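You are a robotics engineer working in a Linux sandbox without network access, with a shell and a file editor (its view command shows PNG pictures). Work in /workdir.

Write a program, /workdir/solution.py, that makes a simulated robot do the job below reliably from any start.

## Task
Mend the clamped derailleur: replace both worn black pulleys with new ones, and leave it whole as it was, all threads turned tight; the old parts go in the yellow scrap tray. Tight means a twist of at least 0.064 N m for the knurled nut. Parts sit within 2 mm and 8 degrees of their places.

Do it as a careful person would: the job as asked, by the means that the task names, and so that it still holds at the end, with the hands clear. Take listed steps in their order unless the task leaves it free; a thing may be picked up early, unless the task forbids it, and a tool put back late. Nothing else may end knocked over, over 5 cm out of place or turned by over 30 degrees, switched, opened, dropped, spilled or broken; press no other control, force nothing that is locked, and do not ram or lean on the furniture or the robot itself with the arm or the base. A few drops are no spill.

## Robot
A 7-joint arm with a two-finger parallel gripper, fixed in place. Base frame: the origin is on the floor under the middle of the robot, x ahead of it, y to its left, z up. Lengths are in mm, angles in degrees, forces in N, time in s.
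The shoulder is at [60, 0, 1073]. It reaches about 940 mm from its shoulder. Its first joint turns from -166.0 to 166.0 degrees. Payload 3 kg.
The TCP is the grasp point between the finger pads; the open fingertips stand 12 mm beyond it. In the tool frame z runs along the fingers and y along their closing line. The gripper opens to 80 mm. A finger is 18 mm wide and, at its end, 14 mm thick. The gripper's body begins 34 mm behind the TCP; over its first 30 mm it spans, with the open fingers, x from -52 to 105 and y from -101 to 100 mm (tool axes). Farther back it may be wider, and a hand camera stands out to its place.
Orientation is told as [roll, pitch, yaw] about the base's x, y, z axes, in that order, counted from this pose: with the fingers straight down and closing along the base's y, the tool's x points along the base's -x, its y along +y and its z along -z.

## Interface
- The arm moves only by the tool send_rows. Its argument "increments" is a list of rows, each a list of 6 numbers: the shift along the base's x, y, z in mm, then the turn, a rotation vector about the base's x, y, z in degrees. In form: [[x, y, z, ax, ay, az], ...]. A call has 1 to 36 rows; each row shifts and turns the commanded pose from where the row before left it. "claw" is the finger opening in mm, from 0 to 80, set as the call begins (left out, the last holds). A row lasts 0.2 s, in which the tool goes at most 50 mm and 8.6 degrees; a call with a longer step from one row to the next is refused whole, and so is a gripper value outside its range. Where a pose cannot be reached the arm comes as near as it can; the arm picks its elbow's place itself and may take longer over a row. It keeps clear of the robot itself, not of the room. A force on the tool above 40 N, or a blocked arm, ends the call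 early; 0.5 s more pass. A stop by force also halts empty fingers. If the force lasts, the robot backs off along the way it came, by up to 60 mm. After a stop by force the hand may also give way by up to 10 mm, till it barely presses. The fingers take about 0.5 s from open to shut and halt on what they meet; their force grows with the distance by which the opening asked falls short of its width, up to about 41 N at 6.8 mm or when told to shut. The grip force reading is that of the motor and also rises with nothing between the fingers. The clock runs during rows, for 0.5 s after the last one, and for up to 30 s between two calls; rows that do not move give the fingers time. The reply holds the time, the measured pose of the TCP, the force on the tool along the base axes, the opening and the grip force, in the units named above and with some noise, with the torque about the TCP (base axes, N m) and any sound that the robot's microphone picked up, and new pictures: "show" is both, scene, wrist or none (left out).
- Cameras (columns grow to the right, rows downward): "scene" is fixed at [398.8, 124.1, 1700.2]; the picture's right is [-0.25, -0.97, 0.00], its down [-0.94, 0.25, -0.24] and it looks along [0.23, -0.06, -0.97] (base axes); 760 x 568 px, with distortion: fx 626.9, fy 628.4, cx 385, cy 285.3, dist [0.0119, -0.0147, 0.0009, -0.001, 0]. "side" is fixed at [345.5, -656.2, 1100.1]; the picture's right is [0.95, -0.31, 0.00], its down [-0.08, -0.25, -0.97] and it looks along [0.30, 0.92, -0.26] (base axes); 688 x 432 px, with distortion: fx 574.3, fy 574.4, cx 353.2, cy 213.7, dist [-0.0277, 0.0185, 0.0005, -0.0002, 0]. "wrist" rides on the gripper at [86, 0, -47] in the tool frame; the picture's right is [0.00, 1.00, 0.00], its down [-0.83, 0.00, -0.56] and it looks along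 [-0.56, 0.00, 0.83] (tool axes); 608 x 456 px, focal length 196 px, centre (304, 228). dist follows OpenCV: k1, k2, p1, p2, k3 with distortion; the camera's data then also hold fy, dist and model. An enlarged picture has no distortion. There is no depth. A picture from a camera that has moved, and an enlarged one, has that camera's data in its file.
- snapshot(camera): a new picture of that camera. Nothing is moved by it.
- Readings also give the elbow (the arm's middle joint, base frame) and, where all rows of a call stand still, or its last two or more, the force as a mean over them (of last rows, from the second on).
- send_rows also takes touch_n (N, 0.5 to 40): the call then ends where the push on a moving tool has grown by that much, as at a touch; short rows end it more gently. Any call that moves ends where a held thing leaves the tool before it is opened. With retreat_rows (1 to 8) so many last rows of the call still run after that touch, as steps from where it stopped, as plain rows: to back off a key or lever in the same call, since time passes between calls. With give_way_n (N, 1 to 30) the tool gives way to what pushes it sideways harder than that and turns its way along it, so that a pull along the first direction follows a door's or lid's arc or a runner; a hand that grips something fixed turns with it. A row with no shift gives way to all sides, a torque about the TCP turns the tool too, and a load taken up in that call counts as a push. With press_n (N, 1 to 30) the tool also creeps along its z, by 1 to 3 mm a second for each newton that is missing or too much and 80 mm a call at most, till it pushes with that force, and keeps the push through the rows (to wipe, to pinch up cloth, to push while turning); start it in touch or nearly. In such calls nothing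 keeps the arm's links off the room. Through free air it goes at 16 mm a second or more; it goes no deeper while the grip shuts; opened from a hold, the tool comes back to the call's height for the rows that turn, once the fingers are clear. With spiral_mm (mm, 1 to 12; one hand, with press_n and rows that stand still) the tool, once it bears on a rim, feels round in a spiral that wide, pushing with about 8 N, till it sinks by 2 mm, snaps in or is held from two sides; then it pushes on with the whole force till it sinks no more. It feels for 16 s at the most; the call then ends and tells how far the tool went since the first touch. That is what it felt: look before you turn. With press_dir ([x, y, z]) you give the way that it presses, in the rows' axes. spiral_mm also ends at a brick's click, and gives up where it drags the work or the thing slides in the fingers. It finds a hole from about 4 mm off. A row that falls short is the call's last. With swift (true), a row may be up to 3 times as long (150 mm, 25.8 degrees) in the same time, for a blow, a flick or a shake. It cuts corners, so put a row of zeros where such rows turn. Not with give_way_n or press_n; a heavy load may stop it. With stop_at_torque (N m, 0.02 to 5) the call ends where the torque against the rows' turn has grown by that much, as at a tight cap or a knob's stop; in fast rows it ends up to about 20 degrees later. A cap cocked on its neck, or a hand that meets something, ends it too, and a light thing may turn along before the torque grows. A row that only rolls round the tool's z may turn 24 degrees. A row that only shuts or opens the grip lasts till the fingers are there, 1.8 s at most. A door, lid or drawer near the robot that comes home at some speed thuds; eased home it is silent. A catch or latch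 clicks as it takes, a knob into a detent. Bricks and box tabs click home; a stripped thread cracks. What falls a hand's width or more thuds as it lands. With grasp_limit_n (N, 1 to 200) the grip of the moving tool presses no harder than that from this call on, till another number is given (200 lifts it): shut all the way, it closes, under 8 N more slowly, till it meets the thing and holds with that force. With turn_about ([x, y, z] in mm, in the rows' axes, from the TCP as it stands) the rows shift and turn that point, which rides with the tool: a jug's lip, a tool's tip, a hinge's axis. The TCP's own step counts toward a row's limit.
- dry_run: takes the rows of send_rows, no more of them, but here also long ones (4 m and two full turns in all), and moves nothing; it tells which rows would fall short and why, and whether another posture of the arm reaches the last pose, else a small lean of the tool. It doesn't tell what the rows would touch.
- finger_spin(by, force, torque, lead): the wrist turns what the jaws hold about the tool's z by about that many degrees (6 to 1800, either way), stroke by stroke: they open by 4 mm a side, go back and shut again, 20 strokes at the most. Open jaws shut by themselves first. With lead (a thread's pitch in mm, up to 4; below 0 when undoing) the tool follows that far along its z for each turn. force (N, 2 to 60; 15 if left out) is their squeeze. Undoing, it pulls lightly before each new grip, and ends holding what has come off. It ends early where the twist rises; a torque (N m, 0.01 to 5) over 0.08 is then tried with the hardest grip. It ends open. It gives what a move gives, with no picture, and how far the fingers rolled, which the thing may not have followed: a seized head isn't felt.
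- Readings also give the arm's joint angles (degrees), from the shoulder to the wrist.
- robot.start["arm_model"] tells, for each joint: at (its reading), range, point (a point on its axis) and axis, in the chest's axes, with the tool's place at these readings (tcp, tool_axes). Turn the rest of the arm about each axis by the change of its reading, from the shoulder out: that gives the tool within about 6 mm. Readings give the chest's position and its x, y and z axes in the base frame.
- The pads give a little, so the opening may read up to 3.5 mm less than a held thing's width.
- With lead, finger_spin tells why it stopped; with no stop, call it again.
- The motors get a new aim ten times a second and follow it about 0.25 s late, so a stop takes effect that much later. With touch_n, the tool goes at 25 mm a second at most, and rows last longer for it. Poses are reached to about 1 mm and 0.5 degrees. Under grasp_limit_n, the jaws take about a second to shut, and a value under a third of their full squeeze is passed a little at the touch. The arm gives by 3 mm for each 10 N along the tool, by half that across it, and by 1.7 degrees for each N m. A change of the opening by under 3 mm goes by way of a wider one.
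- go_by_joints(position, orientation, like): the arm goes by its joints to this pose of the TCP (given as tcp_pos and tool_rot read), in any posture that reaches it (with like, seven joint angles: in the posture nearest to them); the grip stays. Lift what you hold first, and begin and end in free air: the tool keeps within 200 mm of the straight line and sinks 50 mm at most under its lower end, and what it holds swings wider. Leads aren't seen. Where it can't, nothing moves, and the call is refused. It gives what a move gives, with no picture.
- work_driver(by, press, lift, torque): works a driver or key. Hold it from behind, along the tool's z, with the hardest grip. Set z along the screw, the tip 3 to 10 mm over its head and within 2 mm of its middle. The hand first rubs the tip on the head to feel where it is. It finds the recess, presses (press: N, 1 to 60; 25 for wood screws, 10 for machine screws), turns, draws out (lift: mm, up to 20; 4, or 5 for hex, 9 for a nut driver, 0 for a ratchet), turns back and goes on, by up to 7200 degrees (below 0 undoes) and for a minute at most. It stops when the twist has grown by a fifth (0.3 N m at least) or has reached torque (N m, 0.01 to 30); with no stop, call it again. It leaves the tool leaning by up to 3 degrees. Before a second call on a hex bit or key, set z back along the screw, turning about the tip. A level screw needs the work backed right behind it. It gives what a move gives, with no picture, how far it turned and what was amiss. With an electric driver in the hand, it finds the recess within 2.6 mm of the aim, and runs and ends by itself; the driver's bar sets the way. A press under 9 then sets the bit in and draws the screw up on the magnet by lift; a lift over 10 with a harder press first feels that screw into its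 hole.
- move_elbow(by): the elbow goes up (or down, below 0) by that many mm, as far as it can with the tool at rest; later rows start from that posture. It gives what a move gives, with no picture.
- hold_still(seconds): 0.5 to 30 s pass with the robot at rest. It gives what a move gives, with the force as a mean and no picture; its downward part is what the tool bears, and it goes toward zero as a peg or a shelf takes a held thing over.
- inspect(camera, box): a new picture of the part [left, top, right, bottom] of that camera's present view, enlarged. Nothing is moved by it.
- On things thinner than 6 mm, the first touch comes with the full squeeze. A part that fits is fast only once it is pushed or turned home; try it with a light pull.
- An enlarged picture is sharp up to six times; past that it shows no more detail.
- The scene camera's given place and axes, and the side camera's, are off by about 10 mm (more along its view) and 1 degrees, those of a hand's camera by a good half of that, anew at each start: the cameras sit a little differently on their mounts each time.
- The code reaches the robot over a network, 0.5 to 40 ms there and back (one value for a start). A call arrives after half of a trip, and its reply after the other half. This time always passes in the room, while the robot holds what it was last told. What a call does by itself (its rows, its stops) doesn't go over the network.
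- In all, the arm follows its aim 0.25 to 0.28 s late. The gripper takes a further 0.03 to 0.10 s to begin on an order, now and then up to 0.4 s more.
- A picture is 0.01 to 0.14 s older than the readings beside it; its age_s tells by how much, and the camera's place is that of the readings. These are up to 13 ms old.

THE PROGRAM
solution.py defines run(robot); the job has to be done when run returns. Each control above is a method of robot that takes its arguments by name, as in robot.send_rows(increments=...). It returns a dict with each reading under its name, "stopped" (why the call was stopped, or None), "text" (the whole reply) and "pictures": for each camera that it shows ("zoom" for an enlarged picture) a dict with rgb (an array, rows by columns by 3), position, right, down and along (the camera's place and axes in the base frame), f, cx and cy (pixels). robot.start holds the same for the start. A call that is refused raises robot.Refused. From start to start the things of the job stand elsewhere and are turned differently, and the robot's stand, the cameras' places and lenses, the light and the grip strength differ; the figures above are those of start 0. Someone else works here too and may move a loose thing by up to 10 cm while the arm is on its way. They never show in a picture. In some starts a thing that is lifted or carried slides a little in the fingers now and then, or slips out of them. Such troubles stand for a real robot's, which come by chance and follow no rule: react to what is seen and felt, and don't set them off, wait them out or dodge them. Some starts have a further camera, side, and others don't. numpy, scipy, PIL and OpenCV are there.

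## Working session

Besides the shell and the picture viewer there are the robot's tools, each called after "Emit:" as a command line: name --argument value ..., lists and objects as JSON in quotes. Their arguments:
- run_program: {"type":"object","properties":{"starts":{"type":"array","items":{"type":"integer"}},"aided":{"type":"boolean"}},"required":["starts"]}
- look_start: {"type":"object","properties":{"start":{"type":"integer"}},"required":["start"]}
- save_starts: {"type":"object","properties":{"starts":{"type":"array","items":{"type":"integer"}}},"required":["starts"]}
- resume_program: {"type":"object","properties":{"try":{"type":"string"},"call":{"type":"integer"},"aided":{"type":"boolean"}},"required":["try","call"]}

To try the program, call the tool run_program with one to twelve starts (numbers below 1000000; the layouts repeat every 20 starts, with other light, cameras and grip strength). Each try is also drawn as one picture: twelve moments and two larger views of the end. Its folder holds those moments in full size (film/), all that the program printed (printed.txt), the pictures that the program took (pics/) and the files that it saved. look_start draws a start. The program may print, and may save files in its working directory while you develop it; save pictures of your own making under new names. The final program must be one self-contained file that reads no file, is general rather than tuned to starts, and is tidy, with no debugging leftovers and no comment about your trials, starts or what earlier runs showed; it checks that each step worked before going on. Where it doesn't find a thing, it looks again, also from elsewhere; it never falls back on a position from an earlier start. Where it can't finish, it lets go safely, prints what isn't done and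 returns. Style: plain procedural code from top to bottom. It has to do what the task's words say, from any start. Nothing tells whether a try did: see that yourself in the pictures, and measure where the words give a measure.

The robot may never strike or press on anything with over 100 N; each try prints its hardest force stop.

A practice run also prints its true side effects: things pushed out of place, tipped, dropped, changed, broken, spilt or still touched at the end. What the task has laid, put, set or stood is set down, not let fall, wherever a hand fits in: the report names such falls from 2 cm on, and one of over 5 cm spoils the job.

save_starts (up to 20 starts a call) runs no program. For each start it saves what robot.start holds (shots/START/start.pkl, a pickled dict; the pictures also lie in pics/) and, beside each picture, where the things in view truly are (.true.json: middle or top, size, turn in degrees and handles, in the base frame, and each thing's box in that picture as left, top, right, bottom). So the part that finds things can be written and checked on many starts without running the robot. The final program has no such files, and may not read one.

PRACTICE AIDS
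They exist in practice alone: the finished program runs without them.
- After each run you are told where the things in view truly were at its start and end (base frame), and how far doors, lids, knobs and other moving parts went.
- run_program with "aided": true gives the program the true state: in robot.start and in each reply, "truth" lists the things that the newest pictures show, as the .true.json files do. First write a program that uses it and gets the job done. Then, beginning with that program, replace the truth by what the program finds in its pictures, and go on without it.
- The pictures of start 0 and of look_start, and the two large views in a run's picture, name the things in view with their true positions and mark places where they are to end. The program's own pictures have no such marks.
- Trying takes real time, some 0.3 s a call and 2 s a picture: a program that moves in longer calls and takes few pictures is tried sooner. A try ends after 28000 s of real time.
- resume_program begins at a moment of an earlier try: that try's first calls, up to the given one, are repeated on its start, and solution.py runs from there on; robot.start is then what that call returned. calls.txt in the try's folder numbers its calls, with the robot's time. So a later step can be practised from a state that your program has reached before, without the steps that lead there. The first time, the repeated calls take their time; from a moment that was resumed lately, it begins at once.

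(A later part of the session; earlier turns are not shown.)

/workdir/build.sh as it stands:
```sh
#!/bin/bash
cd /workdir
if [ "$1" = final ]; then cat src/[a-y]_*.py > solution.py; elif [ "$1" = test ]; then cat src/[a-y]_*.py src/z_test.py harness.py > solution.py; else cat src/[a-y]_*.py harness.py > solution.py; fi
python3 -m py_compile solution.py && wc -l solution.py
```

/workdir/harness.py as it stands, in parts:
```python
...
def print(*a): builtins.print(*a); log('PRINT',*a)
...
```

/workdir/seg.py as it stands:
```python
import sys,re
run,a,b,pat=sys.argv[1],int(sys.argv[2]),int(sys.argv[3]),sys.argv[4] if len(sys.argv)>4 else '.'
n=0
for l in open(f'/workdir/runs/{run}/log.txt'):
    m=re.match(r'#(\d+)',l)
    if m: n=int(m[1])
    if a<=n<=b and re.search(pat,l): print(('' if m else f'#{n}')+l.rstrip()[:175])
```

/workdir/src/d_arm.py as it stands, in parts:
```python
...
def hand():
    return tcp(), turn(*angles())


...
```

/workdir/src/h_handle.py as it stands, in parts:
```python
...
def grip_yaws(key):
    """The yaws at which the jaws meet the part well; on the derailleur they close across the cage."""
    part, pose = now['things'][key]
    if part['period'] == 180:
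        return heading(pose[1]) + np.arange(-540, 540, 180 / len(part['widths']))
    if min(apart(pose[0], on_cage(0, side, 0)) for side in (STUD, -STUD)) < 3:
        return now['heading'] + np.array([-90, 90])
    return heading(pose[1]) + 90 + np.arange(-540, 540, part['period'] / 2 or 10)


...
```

```bash
cd /workdir && awk '{d=$2-p; p=$2; if(NR>=455) printf "%d:%.1f%s ", $1,d,($4=="inspect"?"i":"")}' runs/042_start64/calls.txt; echo; python3 seg.py 043_start64 455 560 '^#' | cut -c1-150 | awk 'NR<50 || NR>88'
```

```text
455:1.7 456:2.1 457:1.9 458:1.9 459:1.7 460:2.0 461:1.7 462:1.9 463:1.8 464:1.9 465:1.3 466:1.3 467:1.4 468:1.3 469:1.3 470:1.8 471:1.2 472:1.1 473:1.0 474:0.7 475:0.0i 476:4.4 477:0.7 478:0.1i 479:2.5 480:0.7 481:0.0i 482:2.1 483:1.0 484:1.2 485:0.7 486:0.0i 487:1.4 488:0.8 489:0.7 490:0.7 491:2.2 492:0.8 493:0.9 494:2.0 495:1.3 496:4.0 497:0.7 498:0.7 499:0.0i 500:1.1 501:0.8 502:0.7 503:0.8 504:0.7 505:2.0 506:2.7 507:1.1 508:0.9 509:2.8 510:1.7 511:1.9 512:1.8 513:1.7 514:1.7 515:2.2 516:1.7 517:1.9 518:1.8 519:1.9 520:1.7 521:2.0 522:1.7 523:2.2 524:1.7 525:2.3 526:1.8 527:1.7 528:1.7 529:1.9 530:1.8 531:1.9 532:1.8 533:2.3 534:1.7 535:2.1 536:1.7 537:2.2 538:1.7 539:2.4 540:1.7 541:2.5 542:1.7 543:2.5 544:1.7 545:2.0 546:1.7 547:2.3 548:1.8 549:2.4 550:1.7 551:2.1 552:1.9 553:2.0 554:1.7 555:2.1 556:1.2 557:1.2 558:1.4 559:1.1 560:1.4 561:1.7 562:0.9 563:1.2 564:0.9 565:0.7 566:0.0i 567:4.3 568:0.7 569:0.0i 570:1.8 571:1.7 572:0.7 573:0.0i 574:2.2 575:0.7 576:0.1i 577:1.7 578:0.8 579:0.0i 580:1.4 581:4.9 
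#455 bring/screw_on/strokes 639.7 529.6 -344.3 806.9 r 0.4 -0.1 0.1 F 2.1 2.2 0.1 Mz 0.01 w 14.3 g 39.9 j2 31/-38 | 0.0 0.0 -0.45
#456 bring/screw_on/strokes 641.7 529.8 -344.5 808.6 r 0.3 0.1 90.6 F 0.9 -0.1 0.1 Mz -0.01 w 20.9 g 0.0 j2 35/-89 | 0.3 -0.05 0.61
#457 bring/screw_on/strokes 643.4 529.1 -344.3 808.2 r 0.3 0.2 -0.1 F -2.1 2.3 3.5 Mz -0.02 w 14.0 g 39.8 j2 31/-36 | 0.0 0.0 -0.45
#458 bring/screw_on/strokes 645.8 529.9 -345.6 806.0 r 0.1 -0.1 90.8 F -0.3 0.1 0.0 Mz -0.01 w 20.9 g 0.0 j2 35/-82 | -0.12 0.07 -0.47
#459 bring/screw_on/strokes 647.5 528.2 -344.5 805.7 r 0.1 -0.1 0.2 F -4.4 1.2 0.8 Mz 0.02 w 13.5 g 39.8 j2 31/-34 | 0.0 0.0 -0.45
#460 bring/screw_on/strokes 649.8 529.6 -343.6 806.9 r 0.4 0.1 90.6 F -0.8 -0.9 0.4 Mz -0.01 w 21.0 g 0.1 j2 34/-82 | -0.18 0.73 1.17
#461 bring/screw_on/strokes 651.8 529.3 -344.3 806.9 r 0.2 -0.1 5.8 F -1.0 0.0 -0.4 Mz 0.02 w 13.9 g 39.3 j2 31/-35 stopped in row 5: the torque grew 
#462 bring/screw_on/strokes 653.7 529.0 -345.0 807.4 r 0.3 -0.1 90.6 F -0.8 -0.4 0.2 Mz -0.02 w 20.9 g 0.0 j2 34/-78 | -0.0 -0.47 0.63
#463 bring/screw_on/strokes 655.0 529.6 -344.4 807.2 r 0.2 -0.3 82.8 F 0.9 1.4 -0.6 Mz 0.05 w 13.7 g 39.9 j2 34/-77 stopped in row 3: the torque grew 
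#464 bring/screw_on/strokes 656.3 530.2 -345.2 807.0 r 0.3 -0.3 90.4 F -0.2 0.0 0.0 Mz 0.0 w 20.8 g 0.1 j2 34/-77 | 0.36 0.37 0.33
#465 bring/screw_on/strokes 657.9 529.4 -344.9 807.3 r 0.2 -0.4 76.5 F -0.6 0.9 -0.7 Mz -0.02 w 13.9 g 40.0 j2 33/-71 stopped in row 3: the torque gre
#466 bring/screw_on 659.6 529.0 -345.1 807.3 r 0.0 -0.6 59.0 F -3.7 1.6 2.7 Mz 0.07 w 13.6 g 40.2 j2 32/-60 | 0.0 0.0 0.0
#467 bring/screw_on/open_to 661.0 529.0 -345.2 807.3 r 0.0 -0.6 58.9 F -0.22 -0.07 -0.26 Mz -0.01 w 20.6 g 0.1 j2 32/-62 | 0.0 0.0 0.0
#468 screw_on/rise/move 662.1 529.7 -344.7 831.2 r 0.2 0.2 76.6 F 0.0 -0.6 -0.1 Mz 0.02 w 20.6 g 0.2 j2 30/-64 | 0.0 0.0 25.0
#469 hover/travel/move 663.0 529.6 -345.1 832.9 r 0.2 0.2 76.4 F -0.3 -1.0 0.1 Mz 0.01 w 20.6 g 0.2 j2 30/-61 | -0.1 0.31 1.0
#470 find/look_closely/look 663.8 529.6 -345.0 832.6 r 0.2 0.2 76.4 F 0.0 -0.22 0.0 Mz -0.03 w 20.6 g 0.2 j2 30/-61 | 0.0 0.0 0.0
#471 find/look_closely/look PIC
#472 screw_on/sits/move 668.1 561.0 -376.4 852.8 r -0.1 -0.2 -45.5 F -0.1 0.5 -0.4 Mz 0.01 w 20.6 g 0.0 j2 30/-7 | 31.84 -31.18 19.6
#473 screw_on/sits/look 668.9 560.8 -376.4 852.8 r -0.1 -0.2 -45.3 F -0.07 -0.02 0.29 Mz 0.01 w 20.6 g 0.1 j2 30/-7 | 0.0 0.0 0.0
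#474 screw_on/sits/look PIC
#475 hover/travel/move 671.4 364.8 -300.8 833.3 r 0.0 -0.2 -44.7 F 0.5 0.6 0.3 Mz 0.0 w 20.6 g 0.1 j2 9/-1 | -195.51 75.58 -20.6
#476 find/look_closely/look 672.1 365.2 -300.8 833.1 r -0.1 0.0 -44.7 F -0.04 -0.17 -0.23 Mz 0.01 w 20.6 g 0.1 j2 9/-1 | 0.0 0.0 0.0
#477 find/look_closely/look PIC
#478 bring/pick/open_to 674.2 365.3 -300.8 833.2 r -0.1 0.0 -44.7 F -0.28 -0.09 0.12 Mz 0.0 w 27.7 g 0.0 j2 9/-1 | 0.0 0.0 0.0
#479 pick/travel/move 675.1 364.4 -300.2 831.5 r -0.1 0.0 -46.6 F -0.4 0.0 -0.2 Mz -0.01 w 27.7 g 0.1 j2 9/-1 | -0.74 0.73 -1.0
#480 pick/travel/move 676.0 366.1 -301.5 794.2 r -0.1 0.0 -46.5 F -0.8 0.2 0.1 Mz -0.02 w 27.7 g 0.2 j2 16/-1 | 0.16 0.13 -38.46
#481 bring/pick/look 676.7 365.8 -301.4 794.3 r -0.1 0.0 -46.5 F 0.21 -0.07 0.16 Mz 0.02 w 27.7 g 0.2 j2 16/-1 | 0.0 0.0 0.0
#482 bring/pick/look PIC
#483 bring/pick/move 678.1 364.1 -299.6 786.4 r -0.1 0.0 -46.5 F 0.2 0.0 -0.1 Mz 0.02 w 27.7 g 0.0 j2 18/-4 | -1.24 1.21 -7.43
#484 pick/settle/move 678.9 364.0 -299.8 786.3 r 0.4 0.0 -46.5 F -0.3 -0.4 -0.9 Mz 0.01 w 27.7 g 0.0 j2 18/-6 | 0.36 -0.47 0.38
#485 pick/settle/move 679.6 365.0 -300.3 786.0 r -0.1 0.0 -46.0 F -0.7 0.0 0.3 Mz -0.05 w 27.7 g 0.1 j2 18/-1 | 0.44 -0.31 0.46
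#486 pick/settle/move 680.3 364.3 -299.7 787.2 r -0.1 0.0 -46.5 F 0.6 -0.1 0.1 Mz 0.01 w 27.7 g 0.1 j2 17/0 | -0.36 0.09 0.7
#487 pick/settle/move 681.0 364.3 -299.7 787.1 r -0.1 0.0 -46.5 F 0.1 0.5 0.5 Mz 0.02 w 27.7 g 0.0 j2 17/0 | 0.2 -0.39 -0.26
#488 bring/pick/move 683.2 364.3 -300.8 755.6 r 0.4 0.0 -46.5 F -0.8 -0.5 0.9 Mz 0.01 w 27.7 g 0.0 j2 23/-1 | 0.26 -0.49 -32.23
#489 pick/settle/move 683.9 364.0 -300.7 754.5 r -0.1 0.0 -46.5 F 1.2 -0.2 0.3 Mz 0.0 w 27.7 g 0.0 j2 24/2 | 0.2 0.49 -0.58
#490 pick/settle/move 684.6 364.8 -300.0 754.6 r -0.1 0.0 -46.5 F -0.3 -0.7 -0.2 Mz 0.02 w 27.7 g 0.1 j2 24/1 | 0.44 0.41 0.3
#491 bring/pick 685.6 364.9 -300.0 754.5 r -0.1 0.0 -46.5 F -0.1 -0.31 -0.05 Mz -0.02 w 13.8 g 40.2 j2 24/1 | 0.0 0.0 0.0
#492 bring/pick/move 687.5 365.3 -300.4 778.6 r -0.1 0.0 -46.5 F -0.3 -0.4 0.2 Mz 0.02 w 13.8 g 40.6 j2 19/1 | 0.0 0.0 24.0
#493 travel/rise/move 688.9 364.9 -299.9 832.0 r -0.1 0.1 -46.5 F 0.6 -0.3 -1.3 Mz 0.0 w 13.8 g 40.5 j2 9/1 | 0.0 0.0 53.6
#494 slip_on/travel/move 693.2 478.7 -395.0 831.1 r 0.4 -0.2 90.1 F -0.5 0.4 0.8 Mz 0.04 w 13.8 g 39.9 j2 28/-55 | 113.83 -95.34 0.2
#495 slip_on/travel/move 694.0 478.3 -394.6 829.8 r 0.0 0.2 90.1 F -0.7 -0.5 0.2 Mz -0.01 w 13.8 g 40.2 j2 28/-55 | 0.03 -0.24 -1.57
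#496 slip_on/measure_grip/look 694.7 478.4 -394.8 830.0 r 0.0 0.2 90.1 F 0.0 -0.31 0.2 Mz 0.02 w 13.8 g 40.1 j2 28/-55 | 0.0 0.0 0.0
#497 slip_on/measure_grip/look PIC
#498 start_thread/slip_on/move 695.9 479.3 -395.7 822.5 r -0.4 -0.1 90.1 F 0.2 -0.4 -0.8 Mz 0.01 w 13.8 g 39.9 j2 30/-58 | 0.09 -0.98 -7.74
#499 slip_on/settle/move 696.6 478.2 -396.1 822.4 r 0.4 -0.1 90.1 F 0.8 0.2 -0.5 Mz -0.03 w 13.8 g 40.5 j2 30/-56 | -0.65 -0.06 -0.19
#500 slip_on/settle/move 697.3 478.1 -396.0 822.3 r 0.0 0.3 90.1 F 0.3 -1.1 -0.1 Mz 0.01 w 13.8 g 39.8 j2 30/-56 | 0.23 0.26 -0.11
#501 slip_on/settle/move 698.0 478.4 -395.9 822.4 r -0.1 -0.4 90.1 F -1.0 -0.5 -1.0 Mz -0.04 w 13.8 g 40.3 j2 30/-59 | 0.31 0.18 -0.03
#502 start_thread/slip_on/move 699.9 478.7 -395.9 812.8 r -0.1 0.0 90.1 F 0.3 1.2 0.4 Mz 0.0 w 13.8 g 40.4 j2 31/-56 stopped in row 7: touch | 0.09 0.
#503 bring/screw_on/start_thread 702.7 478.0 -395.4 812.3 r 0.0 0.1 0.0 F -2.3 -2.1 -0.8 Mz -0.02 w 13.8 g 40.0 j2 29/-7 | 0.0 0.0 -1.21
#543 bring/screw_on/strokes 775.9 478.1 -395.4 807.8 r 0.1 -0.2 0.1 F 0.5 0.6 -0.4 Mz -0.04 w 13.8 g 40.2 j2 29/-7 | 0.0 0.0 -0.45
#544 bring/screw_on/strokes 778.2 478.6 -395.0 807.6 r 0.1 0.1 90.8 F 0.1 1.0 -0.8 Mz -0.05 w 20.9 g 0.0 j2 31/-53 | 0.14 0.04 0.25
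#545 bring/screw_on/strokes 780.0 478.5 -395.4 807.3 r 0.0 -0.1 -0.1 F -1.6 2.5 0.1 Mz 0.02 w 13.9 g 40.2 j2 29/-1 | 0.0 0.0 -0.45
#546 bring/screw_on/strokes 781.9 478.4 -395.5 807.3 r 0.0 0.0 90.8 F -0.1 -0.4 -0.3 Mz -0.02 w 20.9 g 0.1 j2 31/-49 | 0.08 -0.2 0.25
#547 bring/screw_on/strokes 783.6 477.6 -395.4 807.3 r 0.1 0.0 0.2 F -4.6 1.6 2.8 Mz -0.03 w 13.7 g 40.2 j2 29/-6 | 0.0 0.0 -0.45
#548 bring/screw_on/strokes 785.8 478.9 -394.7 807.4 r 0.2 0.1 90.8 F 0.7 0.6 -1.0 Mz -0.02 w 20.6 g 0.1 j2 31/-53 | 0.2 0.1 0.31
#549 bring/screw_on/strokes 787.5 478.7 -395.2 807.4 r 0.1 -0.3 -0.1 F -0.4 -0.1 -0.4 Mz 0.03 w 14.0 g 40.1 j2 29/-3 | 0.0 0.0 -0.45
#550 bring/screw_on/strokes 789.5 478.8 -395.1 807.3 r -0.1 0.0 90.9 F 0.3 0.2 -0.1 Mz -0.03 w 21.0 g 0.0 j2 31/-51 | -0.1 -0.38 0.33
#551 bring/screw_on/strokes 791.5 478.4 -395.2 807.0 r -0.1 -0.1 0.3 F 0.9 -0.2 0.6 Mz 0.04 w 13.7 g 40.2 j2 29/-7 stopped in row 5: the torque grew b
#552 bring/screw_on/strokes 793.5 478.5 -395.1 807.2 r -0.1 0.1 91.0 F 0.0 0.4 0.9 Mz -0.01 w 20.9 g 0.0 j2 31/-53 | -0.04 -0.14 0.39
#553 bring/screw_on/strokes 794.7 478.7 -395.1 807.1 r -0.1 0.0 87.7 F 0.6 1.5 1.1 Mz 0.07 w 13.7 g 39.3 j2 31/-50 stopped in row 3: the torque grew b
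#554 bring/screw_on/strokes 796.0 478.8 -395.2 807.3 r -0.1 0.1 90.3 F -0.1 0.0 0.1 Mz 0.01 w 20.6 g 0.1 j2 31/-52 | 0.14 -0.14 0.45
#555 bring/screw_on/strokes 797.4 478.6 -395.8 807.1 r 0.0 -0.1 71.9 F 0.5 -1.2 0.6 Mz 0.1 w 14.0 g 40.2 j2 30/-44 stopped in row 4: the torque grew b
#556 bring/screw_on 799.1 478.8 -395.3 807.1 r -0.1 0.0 53.8 F -0.2 0.4 0.4 Mz 0.05 w 14.1 g 39.9 j2 30/-34 | 0.0 0.0 0.0
#557 bring/screw_on/open_to 800.0 478.8 -395.3 807.1 r -0.1 0.0 53.8 F 0.37 0.42 -0.14 Mz 0.0 w 21.0 g 0.1 j2 30/-34 | 0.0 0.0 0.0
#558 screw_on/rise/move 801.2 478.3 -395.0 832.3 r -0.1 0.2 72.0 F -0.1 -0.2 0.5 Mz 0.02 w 21.0 g 0.1 j2 27/-38 | 0.0 0.0 25.0
#559 hover/travel/move 802.1 478.6 -395.3 832.2 r 0.4 -0.1 71.8 F -0.3 0.2 0.2 Mz 0.0 w 21.0 g 0.1 j2 27/-39 | 0.43 -0.34 -0.1
#560 find/look_closely/look 802.9 478.5 -395.1 832.2 r 0.4 -0.1 71.8 F 0.18 0.09 0.0 Mz 0.01 w 21.0 g 0.1 j2 27/-39 | 0.0 0.0 0.0
```

```bash
cd /workdir && python3 - <<'E'
import ed
help(ed) if False else None
print(open('ed.py').read())
E
sed -i 's/^    part, pose = now\[.things.\]\[key\]\n    position, axes = hand()//' src/h_handle.py
python3 - <<'E'
p='/workdir/src/h_handle.py'
s=open(p).read()
a='''    part, pose = now['things'][key]
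    position, axes = hand()
    now['grip'] = (pose[0] - position) @ axes * [1, 0, 1]'''
b='''    pose = now['things'][key][1]
    position, axes = hand()
    now['grip'] = (pose[0] - position) @ axes * [1, 0, 1]'''
assert s.count(a)==1
open(p,'w').write(s.replace(a,b))
E
./build.sh
```

```text
def sub(p,a,b):
    p='/workdir/'+p; s=open(p).read(); assert s.count(a)==1,(p,a,s.count(a)); open(p,'w').write(s.replace(a,b))
def between(p,a,b,new):
    p='/workdir/'+p; s=open(p).read(); i=s.index(a); j=s.index(b,i) if b else len(s); open(p,'w').write(s[:i]+new+s[j:])

1293 solution.py
```

Emit:
run_program --starts '[76,77,78,79,80,81,82,83,84,85,86,87]'

```text
start 76: the program ran to its end; ended at 825 s after 574 calls; force stops 0; side effects: none; picture: runs/047_start76/film.png
truly, at the start (base frame, mm): cage plate middle [370.0, 646.0, 795.0], turned -45.0 degrees; new red pulley middle [422.0, 558.0, 762.0], turned -49.0 degrees; new red pulley middle [472.0, 500.0, 762.0], turned -49.0 degrees; knurled nut middle [344.0, 671.0, 798.0], turned -45.0 degrees; knurled nut middle [395.0, 620.0, 798.0], turned -45.0 degrees; worn black pulley middle [344.0, 671.0, 787.0], turned -45.0 degrees; worn black pulley middle [395.0, 620.0, 787.0], turned -45.0 degrees; yellow scrap tray top [272.0, 734.0, 747.0], turned 30.0 degrees; shiny fourteen-tooth sprocket middle [529.0, 402.0, 777.0], turned -45.0 degrees; shiny eighteen-tooth sprocket middle [563.0, 436.0, 785.0], turned -45.0 degrees; shiny twenty-five-tooth sprocket middle [597.0, 470.0, 799.0], turned -45.0 degrees; peg board middle [485.0, 562.0, 751.0], turned -49.0 degrees; slotted block middle [596.0, 469.0, 751.0], turned -45.0 degrees; shiny twenty-two-tooth sprocket middle [631.0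, 504.0, 793.0], turned -45.0 degrees; sprocket spacer middle [614.0, 315.0, 767.0], turned -45.0 degrees; shiny thirty-two-tooth sprocket middle [666.0, 538.0, 813.0], turned -45.0 degrees
truly, at the end (base frame, mm): cage plate middle [370.0, 646.0, 795.0], turned 135.0 degrees; new red pulley middle [344.0, 671.0, 787.0], turned -20.0 degrees; new red pulley middle [396.0, 620.0, 787.0], turned -85.0 degrees; knurled nut middle [344.0, 671.0, 798.0], turned 44.0 degrees; knurled nut middle [395.0, 620.0, 798.0], turned 58.0 degrees; worn black pulley middle [276.0, 709.0, 754.0], turned -176.0 degrees; worn black pulley middle [260.0, 729.0, 753.0], turned 27.0 degrees; yellow scrap tray top [272.0, 727.0, 747.0], turned 31.0 degrees; yellow scrap tray middle [271.0, 727.0, 756.0], turned 31.0 degrees; peg board middle [485.0, 562.0, 751.0], turned -49.0 degrees; leaflet middle [623.0, 818.0, 873.0], turned -49.0 degrees; shiny twenty-five-tooth sprocket middle [597.0, 470.0, 799.0], turned -45.0 degrees; shiny eighteen-tooth sprocket middle [563.0, 436.0, 785.0], turned -45.0 degrees; shiny fourteen-tooth sprocket middle [529.0, 402.0, 777.0], turned -45.0 degrees; shiny twenty-two-tooth sprocket middle [631.0, 504.0, 793.0], turned -45.0 degrees
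Done: new pulleys fitted, both nuts tight, worn pulleys in the tray.

start 77: the program ran to its end; ended at 840 s after 597 calls; force stops 0; side effects: none; picture: runs/047_start77/film.png
truly, at the start (base frame, mm): cage plate middle [668.0, 245.0, 795.0], turned -90.0 degrees; new red pulley middle [623.0, 148.0, 762.0], turned -95.0 degrees; new red pulley middle [616.0, 72.0, 762.0], turned -95.0 degrees; knurled nut middle [668.0, 281.0, 798.0], turned -90.0 degrees; knurled nut middle [668.0, 209.0, 798.0], turned -90.0 degrees; worn black pulley middle [668.0, 281.0, 787.0], turned -90.0 degrees; worn black pulley middle [668.0, 209.0, 787.0], turned -90.0 degrees; yellow scrap tray top [708.0, 400.0, 744.0], turned -90.0 degrees; shiny fourteen-tooth sprocket middle [608.0, -40.0, 777.0], turned -90.0 degrees; shiny eighteen-tooth sprocket middle [656.0, -40.0, 785.0], turned -90.0 degrees; peg board middle [670.0, 105.0, 751.0], turned -95.0 degrees; shiny twenty-five-tooth sprocket middle [705.0, -40.0, 799.0], turned -90.0 degrees; slotted block middle [703.0, -40.0, 751.0], turned -90.0 degrees; shiny twenty-two-tooth sprocket middle [752.0, -40.0, 793.0], turned -90.0 degrees; sprocket spacer middle [607.0, -162.0, 767.0], turned -90.0 degrees; shiny thirty-two-tooth sprocket middle [801.0, -40.0, 813.0], turned -90.0 degrees
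truly, at the end (base frame, mm): cage plate middle [668.0, 245.0, 795.0], turned -90.0 degrees; new red pulley middle [668.0, 281.0, 787.0], turned -99.0 degrees; new red pulley middle [668.0, 209.0, 787.0], turned -115.0 degrees; knurled nut middle [668.0, 281.0, 798.0], turned 11.0 degrees; knurled nut middle [668.0, 209.0, 798.0], turned 7.0 degrees; worn black pulley middle [729.0, 391.0, 748.0], turned -90.0 degrees; worn black pulley middle [692.0, 393.0, 749.0], turned -90.0 degrees; yellow scrap tray top [711.0, 401.0, 744.0], turned -90.0 degrees; yellow scrap tray middle [711.0, 401.0, 753.0], turned -90.0 degrees; peg board middle [669.0, 105.0, 751.0], turned -96.0 degrees; leaflet middle [954.0, 184.0, 873.0], turned -86.0 degrees; shiny twenty-five-tooth sprocket middle [705.0, -40.0, 799.0], turned -90.0 degrees; shiny eighteen-tooth sprocket middle [656.0, -40.0, 785.0], turned -90.0 degrees; shiny twenty-two-tooth sprocket middle [752.0, -40.0, 793.0], turned -90.0 degrees; shiny fourteen-tooth sprocket middle [608.0, -40.0, 777.0], turned -90.0 degrees; shiny thirty-two-tooth sprocket middle [801.0, -40.0, 813.0], turned -90.0 degrees
Done: new pulleys fitted, both nuts tight, worn pulleys in the tray.

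start 78: the program ran to its end; ended at 820 s after 581 calls; force stops 0; side effects: none; picture: runs/047_start78/film.png
truly, at the start (base frame, mm): cage plate middle [718.0, 295.0, 795.0], turned -90.0 degrees; new red pulley middle [679.0, 191.0, 762.0], turned -90.0 degrees; new red pulley middle [680.0, 115.0, 762.0], turned -90.0 degrees; knurled nut middle [718.0, 331.0, 798.0], turned -90.0 degrees; knurled nut middle [718.0, 259.0, 798.0], turned -90.0 degrees; worn black pulley middle [718.0, 331.0, 787.0], turned -90.0 degrees; worn black pulley middle [718.0, 259.0, 787.0], turned -90.0 degrees; yellow scrap tray top [610.0, 310.0, 747.0], turned 54.0 degrees; yellow scrap tray middle [610.0, 310.0, 756.0], turned 54.0 degrees; shiny fourteen-tooth sprocket middle [658.0, 10.0, 777.0], turned -90.0 degrees; peg board middle [729.0, 154.0, 751.0], turned -90.0 degrees; shiny eighteen-tooth sprocket middle [706.0, 10.0, 785.0], turned -90.0 degrees; shiny twenty-five-tooth sprocket middle [755.0, 10.0, 799.0], turned -90.0 degrees
truly, at the end (base frame, mm): cage plate middle [718.0, 295.0, 795.0], turned -90.0 degrees; new red pulley middle [718.0, 331.0, 787.0], turned -49.0 degrees; new red pulley middle [718.0, 259.0, 787.0], turned -115.0 degrees; knurled nut middle [718.0, 331.0, 798.0], turned 10.0 degrees; knurled nut middle [718.0, 259.0, 798.0], turned -54.0 degrees; worn black pulley middle [590.0, 327.0, 750.0], turned -80.0 degrees; worn black pulley middle [632.0, 293.0, 752.0], turned -172.0 degrees; yellow scrap tray top [613.0, 310.0, 747.0], turned 53.0 degrees; yellow scrap tray middle [613.0, 310.0, 756.0], turned 53.0 degrees; peg board middle [729.0, 154.0, 751.0], turned -90.0 degrees; shiny fourteen-tooth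 sprocket middle [658.0, 10.0, 777.0], turned -90.0 degrees; shiny eighteen-tooth sprocket middle [706.0, 10.0, 785.0], turned -90.0 degrees; shiny twenty-five-tooth sprocket middle [755.0, 10.0, 799.0], turned -90.0 degrees; slotted block middle [753.0, 10.0, 751.0], turned -90.0 degrees; shiny twenty-two-tooth sprocket middle [802.0, 10.0, 793.0], turned -90.0 degrees; shiny thirty-two-tooth sprocket middle [851.0, 10.0, 813.0], turned -90.0 degrees
Done: new pulleys fitted, both nuts tight, worn pulleys in the tray.

start 79: the program ran to its end; ended at 832 s after 565 calls; force stops 0; side effects: none; picture: runs/047_start79/film.png
truly, at the start (base frame, mm): cage plate middle [299.0, 646.0, 795.0], turned -45.0 degrees; new red pulley middle [334.0, 528.0, 762.0], turned -45.0 degrees; new red pulley middle [388.0, 474.0, 762.0], turned -45.0 degrees; knurled nut middle [274.0, 671.0, 798.0], turned -45.0 degrees; knurled nut middle [325.0, 620.0, 798.0], turned -45.0 degrees; worn black pulley middle [274.0, 671.0, 787.0], turned -45.0 degrees; worn black pulley middle [325.0, 620.0, 787.0], turned -45.0 degrees; yellow scrap tray top [223.0, 755.0, 747.0], turned -91.0 degrees
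truly, at the end (base frame, mm): cage plate middle [299.0, 646.0, 795.0], turned -45.0 degrees; new red pulley middle [273.0, 671.0, 787.0], turned -20.0 degrees; new red pulley middle [325.0, 620.0, 787.0], turned -86.0 degrees; knurled nut middle [274.0, 671.0, 798.0], turned 56.0 degrees; knurled nut middle [325.0, 620.0, 798.0], turned 57.0 degrees; worn black pulley middle [256.0, 754.0, 752.0], turned 139.0 degrees; worn black pulley middle [200.0, 745.0, 751.0], turned 98.0 degrees; yellow scrap tray top [221.0, 753.0, 747.0], turned -89.0 degrees; yellow scrap tray middle [221.0, 753.0, 756.0], turned -89.0 degrees; peg board middle [397.0, 537.0, 751.0], turned -45.0 degrees; leaflet middle [511.0, 859.0, 873.0], turned -41.0 degrees; shiny twenty-five-tooth sprocket middle [527.0, 470.0, 799.0], turned -45.0 degrees; shiny eighteen-tooth sprocket middle [492.0, 436.0, 785.0], turned -45.0 degrees; shiny fourteen-tooth sprocket middle [458.0, 402.0, 777.0], turned -45.0 degrees; shiny twenty-two-tooth sprocket middle [560.0, 504.0, 793.0], turned -45.0 degrees
Done: new pulleys fitted, both nuts tight, worn pulleys in the tray.

start 80: the program ran to its end; ended at 905 s after 768 calls; force stops 2, the hardest at 40 N; side effects: none; picture: runs/047_start80/film.png
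truly, at the start (base frame, mm): cage plate middle [668.0, 95.0, 795.0], turned -90.0 degrees; new red pulley middle [536.0, -18.0, 762.0], turned -89.0 degrees; new red pulley middle [537.0, -94.0, 762.0], turned -89.0 degrees; knurled nut middle [668.0, 131.0, 798.0], turned -90.0 degrees; knurled nut middle [668.0, 59.0, 798.0], turned -90.0 degrees; worn black pulley middle [668.0, 131.0, 787.0], turned -90.0 degrees; worn black pulley middle [668.0, 59.0, 787.0], turned -90.0 degrees; yellow scrap tray top [639.0, 225.0, 747.0], turned -5.0 degrees; yellow scrap tray middle [639.0, 226.0, 756.0], turned -5.0 degrees; peg board middle [586.0, -55.0, 751.0], turned -89.0 degrees
truly, at the end (base frame, mm): cage plate middle [464.0, 137.0, 744.0], turned -90.0 degrees; new red pulley middle [668.0, 131.0, 787.0], turned -131.0 degrees; new red pulley middle [608.0, 33.0, 744.0], turned 22.0 degrees; knurled nut middle [517.0, 90.0, 745.0], turned -122.0 degrees; knurled nut middle [489.0, 47.0, 745.0], turned -122.0 degrees; worn black pulley middle [637.0, 196.0, 752.0], turned 129.0 degrees; worn black pulley middle [637.0, 236.0, 752.0], turned -49.0 degrees; yellow scrap tray top [638.0, 224.0, 747.0], turned -3.0 degrees; peg board middle [590.0, -54.0, 751.0], turned -89.0 degrees; yellow scrap tray middle [638.0, 224.0, 756.0], turned -3.0 degrees; shiny eighteen-tooth sprocket middle [656.0, -190.0, 785.0], turned -90.0 degrees; shiny fourteen-tooth sprocket middle [608.0, -190.0, 777.0], turned -90.0 degrees; shiny twenty-five-tooth sprocket middle [705.0, -190.0, 799.0], turned -90.0 degrees; shiny twenty-two-tooth sprocket middle [752.0, -190.0, 793.0], turned -90.0 degrees; slotted block middle [703.0, -190.0, 751.0], turned -90.0 degrees; shiny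 thirty-two-tooth sprocket middle [801.0, -190.0, 813.0], turned -90.0 degrees
The new red pulley slipped out of the fingers; looking for it.
Stopped: the new red pulley could not be put in its place. Not done: fit the new pulleys; put the plate back; screw the nuts on and tighten them; check the tray.

start 81: the program ran to its end; ended at 913 s after 653 calls; force stops 0; side effects: none; picture: runs/047_start81/film.png
truly, at the start (base frame, mm): cage plate middle [618.0, 195.0, 795.0], turned -90.0 degrees; new red pulley middle [544.0, 93.0, 762.0], turned -91.0 degrees; new red pulley middle [543.0, 17.0, 762.0], turned -91.0 degrees; knurled nut middle [618.0, 231.0, 798.0], turned -90.0 degrees; knurled nut middle [618.0, 159.0, 798.0], turned -90.0 degrees; worn black pulley middle [618.0, 231.0, 787.0], turned -90.0 degrees; worn black pulley middle [618.0, 159.0, 787.0], turned -90.0 degrees; yellow scrap tray top [658.0, 350.0, 744.0], turned -90.0 degrees; shiny eighteen-tooth sprocket middle [606.0, -90.0, 785.0], turned -90.0 degrees; shiny fourteen-tooth sprocket middle [558.0, -90.0, 777.0], turned -90.0 degrees; shiny twenty-five-tooth sprocket middle [655.0, -90.0, 799.0], turned -90.0 degrees; peg board middle [594.0, 54.0, 751.0], turned -91.0 degrees; shiny twenty-two-tooth sprocket middle [702.0, -90.0, 793.0], turned -90.0 degrees; shiny thirty-two-tooth sprocket middle [751.0, -90.0, 813.0], turned -90.0 degrees; slotted block middle [653.0, -90.0, 751.0], turned -90.0 degrees; sprocket spacer middle [557.0, -212.0, 767.0], turned -90.0 degrees
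truly, at the end (base frame, mm): cage plate middle [618.0, 196.0, 795.0], turned -90.0 degrees; new red pulley middle [618.0, 231.0, 787.0], turned -65.0 degrees; new red pulley middle [618.0, 159.0, 787.0], turned -49.0 degrees; knurled nut middle [618.0, 231.0, 798.0], turned -57.0 degrees; knurled nut middle [618.0, 159.0, 798.0], turned 64.0 degrees; worn black pulley middle [686.0, 340.0, 748.0], turned -128.0 degrees; worn black pulley middle [639.0, 348.0, 749.0], turned -92.0 degrees; yellow scrap tray top [659.0, 347.0, 744.0], turned -92.0 degrees; yellow scrap tray middle [659.0, 347.0, 753.0], turned -92.0 degrees; peg board middle [594.0, 53.0, 751.0], turned -91.0 degrees; leaflet middle [912.0, 171.0, 873.0], turned -92.0 degrees; shiny twenty-five-tooth sprocket middle [655.0, -90.0, 799.0], turned -90.0 degrees; shiny eighteen-tooth sprocket middle [606.0, -90.0, 785.0], turned -90.0 degrees; shiny twenty-two-tooth sprocket middle [702.0, -90.0, 793.0], turned -90.0 degrees; shiny fourteen-tooth sprocket middle [558.0, -90.0, 777.0], turned -90.0 degrees; shiny thirty-two-tooth sprocket middle [751.0, -90.0, 813.0], turned -90.0 degrees
The new red pulley slipped out of the fingers; looking for it.
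The knurled nut slipped out of the fingers; looking for it.
Done: new pulleys fitted, both nuts tight, worn pulleys in the tray.

start 82: the program ran to its end; ended at 813 s after 553 calls; force stops 0; side effects: none; picture: runs/047_start82/film.png
truly, at the start (base frame, mm): cage plate middle [618.0, 145.0, 795.0], turned -90.0 degrees; new red pulley middle [557.0, 38.0, 762.0], turned -89.0 degrees; new red pulley middle [557.0, -37.0, 762.0], turned -89.0 degrees; knurled nut middle [618.0, 181.0, 798.0], turned -90.0 degrees; knurled nut middle [618.0, 109.0, 798.0], turned -90.0 degrees; worn black pulley middle [618.0, 181.0, 787.0], turned -90.0 degrees; worn black pulley middle [618.0, 109.0, 787.0], turned -90.0 degrees; yellow scrap tray top [523.0, 165.0, 747.0], turned 126.0 degrees; sprocket spacer middle [557.0, -262.0, 767.0], turned -90.0 degrees; shiny fourteen-tooth sprocket middle [558.0, -140.0, 777.0], turned -90.0 degrees; shiny eighteen-tooth sprocket middle [606.0, -140.0, 785.0], turned -90.0 degrees; lockring middle [553.0, -350.0, 747.0], turned -90.0 degrees; sprocket spacer middle [621.0, -262.0, 767.0], turned -90.0 degrees; shiny twenty-five-tooth sprocket middle [655.0, -140.0, 799.0], turned -90.0 degrees; axle end cap middle [553.0, -430.0, 750.0], turned -90.0 degrees; peg board middle [653.0, -262.0, 754.0], turned -90.0 degrees
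truly, at the end (base frame, mm): cage plate middle [618.0, 145.0, 795.0], turned -90.0 degrees; new red pulley middle [618.0, 181.0, 787.0], turned -99.0 degrees; new red pulley middle [618.0, 109.0, 787.0], turned -131.0 degrees; knurled nut middle [618.0, 181.0, 798.0], turned 7.0 degrees; knurled nut middle [618.0, 109.0, 798.0], turned 16.0 degrees; worn black pulley middle [502.0, 149.0, 751.0], turned 170.0 degrees; worn black pulley middle [542.0, 179.0, 752.0], turned -8.0 degrees; yellow scrap tray top [523.0, 164.0, 747.0], turned 128.0 degrees; yellow scrap tray middle [523.0, 164.0, 756.0], turned 128.0 degrees; peg board middle [607.0, 1.0, 751.0], turned -89.0 degrees; shiny fourteen-tooth sprocket middle [558.0, -140.0, 777.0], turned -90.0 degrees; shiny eighteen-tooth sprocket middle [606.0, -140.0, 785.0], turned -90.0 degrees; shiny twenty-five-tooth sprocket middle [655.0, -140.0, 799.0], turned -90.0 degrees; shiny twenty-two-tooth sprocket middle [702.0, -140.0, 793.0], turned -90.0 degrees; slotted block middle [653.0, -140.0, 751.0], turned -90.0 degrees; leaflet middle [922.0, 91.0, 873.0], turned -90.0 degrees
Done: new pulleys fitted, both nuts tight, worn pulleys in the tray.

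start 83: the program ran to its end; ended at 838 s after 587 calls; force stops 0; side effects: none; picture: runs/047_start83/film.png
truly, at the start (base frame, mm): cage plate middle [668.0, 195.0, 795.0], turned -90.0 degrees; new red pulley middle [554.0, 92.0, 762.0], turned -95.0 degrees; new red pulley middle [548.0, 16.0, 762.0], turned -95.0 degrees; knurled nut middle [668.0, 231.0, 798.0], turned -90.0 degrees; knurled nut middle [668.0, 159.0, 798.0], turned -90.0 degrees; worn black pulley middle [668.0, 231.0, 787.0], turned -90.0 degrees; worn black pulley middle [668.0, 159.0, 787.0], turned -90.0 degrees; yellow scrap tray top [708.0, 350.0, 744.0], turned -90.0 degrees
truly, at the end (base frame, mm): cage plate middle [668.0, 195.0, 795.0], turned -90.0 degrees; new red pulley middle [668.0, 159.0, 787.0], turned 180.0 degrees; new red pulley middle [668.0, 231.0, 787.0], turned -99.0 degrees; knurled nut middle [668.0, 231.0, 798.0], turned 7.0 degrees; knurled nut middle [668.0, 159.0, 798.0], turned 10.0 degrees; worn black pulley middle [736.0, 342.0, 748.0], turned -90.0 degrees; worn black pulley middle [694.0, 341.0, 749.0], turned -89.0 degrees; yellow scrap tray top [712.0, 350.0, 744.0], turned -89.0 degrees; yellow scrap tray middle [712.0, 350.0, 753.0], turned -89.0 degrees; peg board middle [601.0, 50.0, 751.0], turned -95.0 degrees; leaflet middle [974.0, 112.0, 873.0], turned -91.0 degrees; shiny twenty-five-tooth sprocket middle [705.0, -90.0, 799.0], turned -90.0 degrees; shiny eighteen-tooth sprocket middle [656.0, -90.0, 785.0], turned -90.0 degrees; shiny twenty-two-tooth sprocket middle [752.0, -90.0, 793.0], turned -90.0 degrees; shiny fourteen-tooth sprocket middle [608.0, -90.0, 777.0], turned -90.0 degrees; shiny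 thirty-two-tooth sprocket middle [801.0, -90.0, 813.0], turned -90.0 degrees
Done: new pulleys fitted, both nuts tight, worn pulleys in the tray.

start 84: the program ran to its end; ended at 844 s after 571 calls; force stops 0; side effects: none; picture: runs/047_start84/film.png
truly, at the start (base frame, mm): cage plate middle [504.0, -370.0, 795.0], turned -135.0 degrees; new red pulley middle [386.0, -401.0, 762.0], turned -138.0 degrees; new red pulley middle [329.0, -452.0, 762.0], turned -138.0 degrees; knurled nut middle [530.0, -344.0, 798.0], turned -135.0 degrees; knurled nut middle [479.0, -395.0, 798.0], turned -135.0 degrees; worn black pulley middle [530.0, -344.0, 787.0], turned -135.0 degrees; worn black pulley middle [479.0, -395.0, 787.0], turned -135.0 degrees; yellow scrap tray top [642.0, -288.0, 744.0], turned -135.0 degrees; shiny fourteen-tooth sprocket middle [260.0, -529.0, 777.0], turned -135.0 degrees; shiny eighteen-tooth sprocket middle [294.0, -563.0, 785.0], turned -135.0 degrees; shiny twenty-five-tooth sprocket middle [329.0, -597.0, 799.0], turned -135.0 degrees; shiny twenty-two-tooth sprocket middle [362.0, -631.0, 793.0], turned -135.0 degrees; peg board middle [391.0, -463.0, 751.0], turned -138.0 degrees; slotted block middle [327.0, -596.0, 751.0], turned -135.0 degrees; sprocket spacer middle [173.0, -614.0, 767.0], turned -135.0 degrees; shiny thirty-two-tooth sprocket middle [397.0, -666.0, 813.0], turned -135.0 degrees
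truly, at the end (base frame, mm): cage plate middle [504.0, -370.0, 795.0], turned -136.0 degrees; new red pulley middle [529.0, -344.0, 787.0], turned -110.0 degrees; new red pulley middle [478.0, -395.0, 787.0], turned -175.0 degrees; knurled nut middle [530.0, -344.0, 798.0], turned 36.0 degrees; knurled nut middle [479.0, -395.0, 798.0], turned -34.0 degrees; worn black pulley middle [650.0, -309.0, 748.0], turned -135.0 degrees; worn black pulley middle [624.0, -284.0, 749.0], turned -142.0 degrees; yellow scrap tray top [644.0, -291.0, 744.0], turned -135.0 degrees; yellow scrap tray middle [644.0, -291.0, 753.0], turned -135.0 degrees; peg board middle [391.0, -463.0, 751.0], turned -138.0 degrees; leaflet middle [707.0, -582.0, 873.0], turned -136.0 degrees; shiny twenty-five-tooth sprocket middle [329.0, -597.0, 799.0], turned -135.0 degrees; shiny eighteen-tooth sprocket middle [294.0, -563.0, 785.0], turned -135.0 degrees; shiny twenty-two-tooth sprocket middle [362.0, -631.0, 793.0], turned -135.0 degrees; shiny fourteen-tooth sprocket middle [260.0, -529.0, 777.0], turned -135.0 degrees; shiny thirty-two-tooth sprocket middle [397.0, -666.0, 813.0], turned -135.0 degrees
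Done: new pulleys fitted, both nuts tight, worn pulleys in the tray.

start 85: the program ran to its end; ended at 819 s after 572 calls; force stops 0; side effects: none; picture: runs/047_start85/film.png
truly, at the start (base frame, mm): cage plate middle [668.0, 195.0, 795.0], turned -90.0 degrees; new red pulley middle [623.0, 83.0, 762.0], turned -92.0 degrees; new red pulley middle [621.0, 7.0, 762.0], turned -92.0 degrees; knurled nut middle [668.0, 231.0, 798.0], turned -90.0 degrees; knurled nut middle [668.0, 159.0, 798.0], turned -90.0 degrees; worn black pulley middle [668.0, 231.0, 787.0], turned -90.0 degrees; worn black pulley middle [668.0, 159.0, 787.0], turned -90.0 degrees; yellow scrap tray top [677.0, 323.0, 747.0], turned 171.0 degrees
truly, at the end (base frame, mm): cage plate middle [668.0, 195.0, 795.0], turned -90.0 degrees; new red pulley middle [668.0, 231.0, 787.0], turned -98.0 degrees; new red pulley middle [668.0, 159.0, 787.0], turned -115.0 degrees; knurled nut middle [668.0, 231.0, 798.0], turned 81.0 degrees; knurled nut middle [668.0, 159.0, 798.0], turned 8.0 degrees; worn black pulley middle [673.0, 293.0, 752.0], turned 132.0 degrees; worn black pulley middle [678.0, 335.0, 752.0], turned -46.0 degrees; yellow scrap tray top [676.0, 322.0, 747.0], turned 171.0 degrees; yellow scrap tray middle [676.0, 322.0, 756.0], turned 171.0 degrees; peg board middle [672.0, 43.0, 751.0], turned -92.0 degrees; leaflet middle [970.0, 176.0, 873.0], turned -94.0 degrees; shiny twenty-five-tooth sprocket middle [705.0, -90.0, 799.0], turned -90.0 degrees; shiny eighteen-tooth sprocket middle [656.0, -90.0, 785.0], turned -90.0 degrees; shiny fourteen-tooth sprocket middle [608.0, -90.0, 777.0], turned -90.0 degrees; shiny twenty-two-tooth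 sprocket middle [752.0, -90.0, 793.0], turned -90.0 degrees; shiny thirty-two-tooth sprocket middle [801.0, -90.0, 813.0], turned -90.0 degrees
Done: new pulleys fitted, both nuts tight, worn pulleys in the tray.

start 86: the program ran to its end; ended at 848 s after 599 calls; force stops 0; side effects: none; picture: runs/047_start86/film.png
truly, at the start (base frame, mm): cage plate middle [668.0, 195.0, 795.0], turned -90.0 degrees; new red pulley middle [591.0, 103.0, 762.0], turned -100.0 degrees; new red pulley middle [577.0, 29.0, 762.0], turned -100.0 degrees; knurled nut middle [668.0, 231.0, 798.0], turned -90.0 degrees; knurled nut middle [668.0, 159.0, 798.0], turned -90.0 degrees; worn black pulley middle [668.0, 231.0, 787.0], turned -90.0 degrees; worn black pulley middle [668.0, 159.0, 787.0], turned -90.0 degrees; yellow scrap tray top [708.0, 350.0, 744.0], turned -90.0 degrees; shiny fourteen-tooth sprocket middle [608.0, -90.0, 777.0], turned -90.0 degrees; sprocket spacer middle [607.0, -212.0, 767.0], turned -90.0 degrees; shiny eighteen-tooth sprocket middle [656.0, -90.0, 785.0], turned -90.0 degrees; shiny twenty-five-tooth sprocket middle [705.0, -90.0, 799.0], turned -90.0 degrees; sprocket spacer middle [671.0, -212.0, 767.0], turned -90.0 degrees; lockring middle [603.0, -300.0, 747.0], turned -90.0 degrees; slotted block middle [703.0, -90.0, 751.0], turned -90.0 degrees; peg board middle [633.0, 57.0, 751.0], turned -100.0 degrees
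truly, at the end (base frame, mm): cage plate middle [668.0, 196.0, 795.0], turned -90.0 degrees; new red pulley middle [668.0, 232.0, 787.0], turned -49.0 degrees; new red pulley middle [668.0, 159.0, 787.0], turned -164.0 degrees; knurled nut middle [668.0, 231.0, 798.0], turned 81.0 degrees; knurled nut middle [668.0, 159.0, 798.0], turned 13.0 degrees; worn black pulley middle [737.0, 349.0, 748.0], turned -121.0 degrees; worn black pulley middle [695.0, 339.0, 749.0], turned -121.0 degrees; yellow scrap tray top [714.0, 348.0, 744.0], turned -91.0 degrees; yellow scrap tray middle [714.0, 348.0, 753.0], turned -91.0 degrees; peg board middle [634.0, 57.0, 751.0], turned -100.0 degrees; leaflet middle [956.0, 127.0, 873.0], turned -82.0 degrees; shiny twenty-five-tooth sprocket middle [705.0, -90.0, 799.0], turned -90.0 degrees; shiny eighteen-tooth sprocket middle [656.0, -90.0, 785.0], turned -90.0 degrees; shiny twenty-two-tooth sprocket middle [752.0, -90.0, 793.0], turned -90.0 degrees; shiny thirty-two-tooth sprocket middle [801.0, -90.0, 813.0], turned -90.0 degrees
Done: new pulleys fitted, both nuts tight, worn pulleys in the tray.

start 87: the program ran to its end; ended at 830 s after 573 calls; force stops 0; side effects: none; picture: runs/047_start87/film.png
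truly, at the start (base frame, mm): cage plate middle [618.0, 195.0, 795.0], turned -90.0 degrees; new red pulley middle [570.0, 84.0, 762.0], turned -94.0 degrees; new red pulley middle [564.0, 9.0, 762.0], turned -94.0 degrees; knurled nut middle [618.0, 231.0, 798.0], turned -90.0 degrees; knurled nut middle [618.0, 159.0, 798.0], turned -90.0 degrees; worn black pulley middle [618.0, 231.0, 787.0], turned -90.0 degrees; worn black pulley middle [618.0, 159.0, 787.0], turned -90.0 degrees; yellow scrap tray top [530.0, 242.0, 744.0], turned 8.0 degrees; yellow scrap tray middle [530.0, 242.0, 753.0], turned 8.0 degrees; peg board middle [617.0, 43.0, 751.0], turned -94.0 degrees
truly, at the end (base frame, mm): cage plate middle [618.0, 195.0, 795.0], turned -90.0 degrees; new red pulley middle [618.0, 232.0, 787.0], turned -99.0 degrees; new red pulley middle [618.0, 159.0, 787.0], turned -131.0 degrees; knurled nut middle [618.0, 231.0, 798.0], turned 7.0 degrees; knurled nut middle [618.0, 159.0, 798.0], turned -17.0 degrees; worn black pulley middle [526.0, 270.0, 748.0], turned 143.0 degrees; worn black pulley middle [533.0, 217.0, 748.0], turned -37.0 degrees; yellow scrap tray top [530.0, 244.0, 744.0], turned 7.0 degrees; yellow scrap tray middle [530.0, 244.0, 753.0], turned 7.0 degrees; peg board middle [617.0, 43.0, 751.0], turned -94.0 degrees; shiny fourteen-tooth sprocket middle [558.0, -90.0, 777.0], turned -90.0 degrees; shiny eighteen-tooth sprocket middle [606.0, -90.0, 785.0], turned -90.0 degrees; shiny twenty-five-tooth sprocket middle [655.0, -90.0, 799.0], turned -90.0 degrees; slotted block middle [653.0, -90.0, 751.0], turned -90.0 degrees; shiny twenty-two-tooth sprocket middle [702.0, -90.0, 793.0], turned -90.0 degrees; leaflet middle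 [917.0, 189.0, 873.0], turned -86.0 degrees
Done: new pulleys fitted, both nuts tight, worn pulleys in the tray.
```

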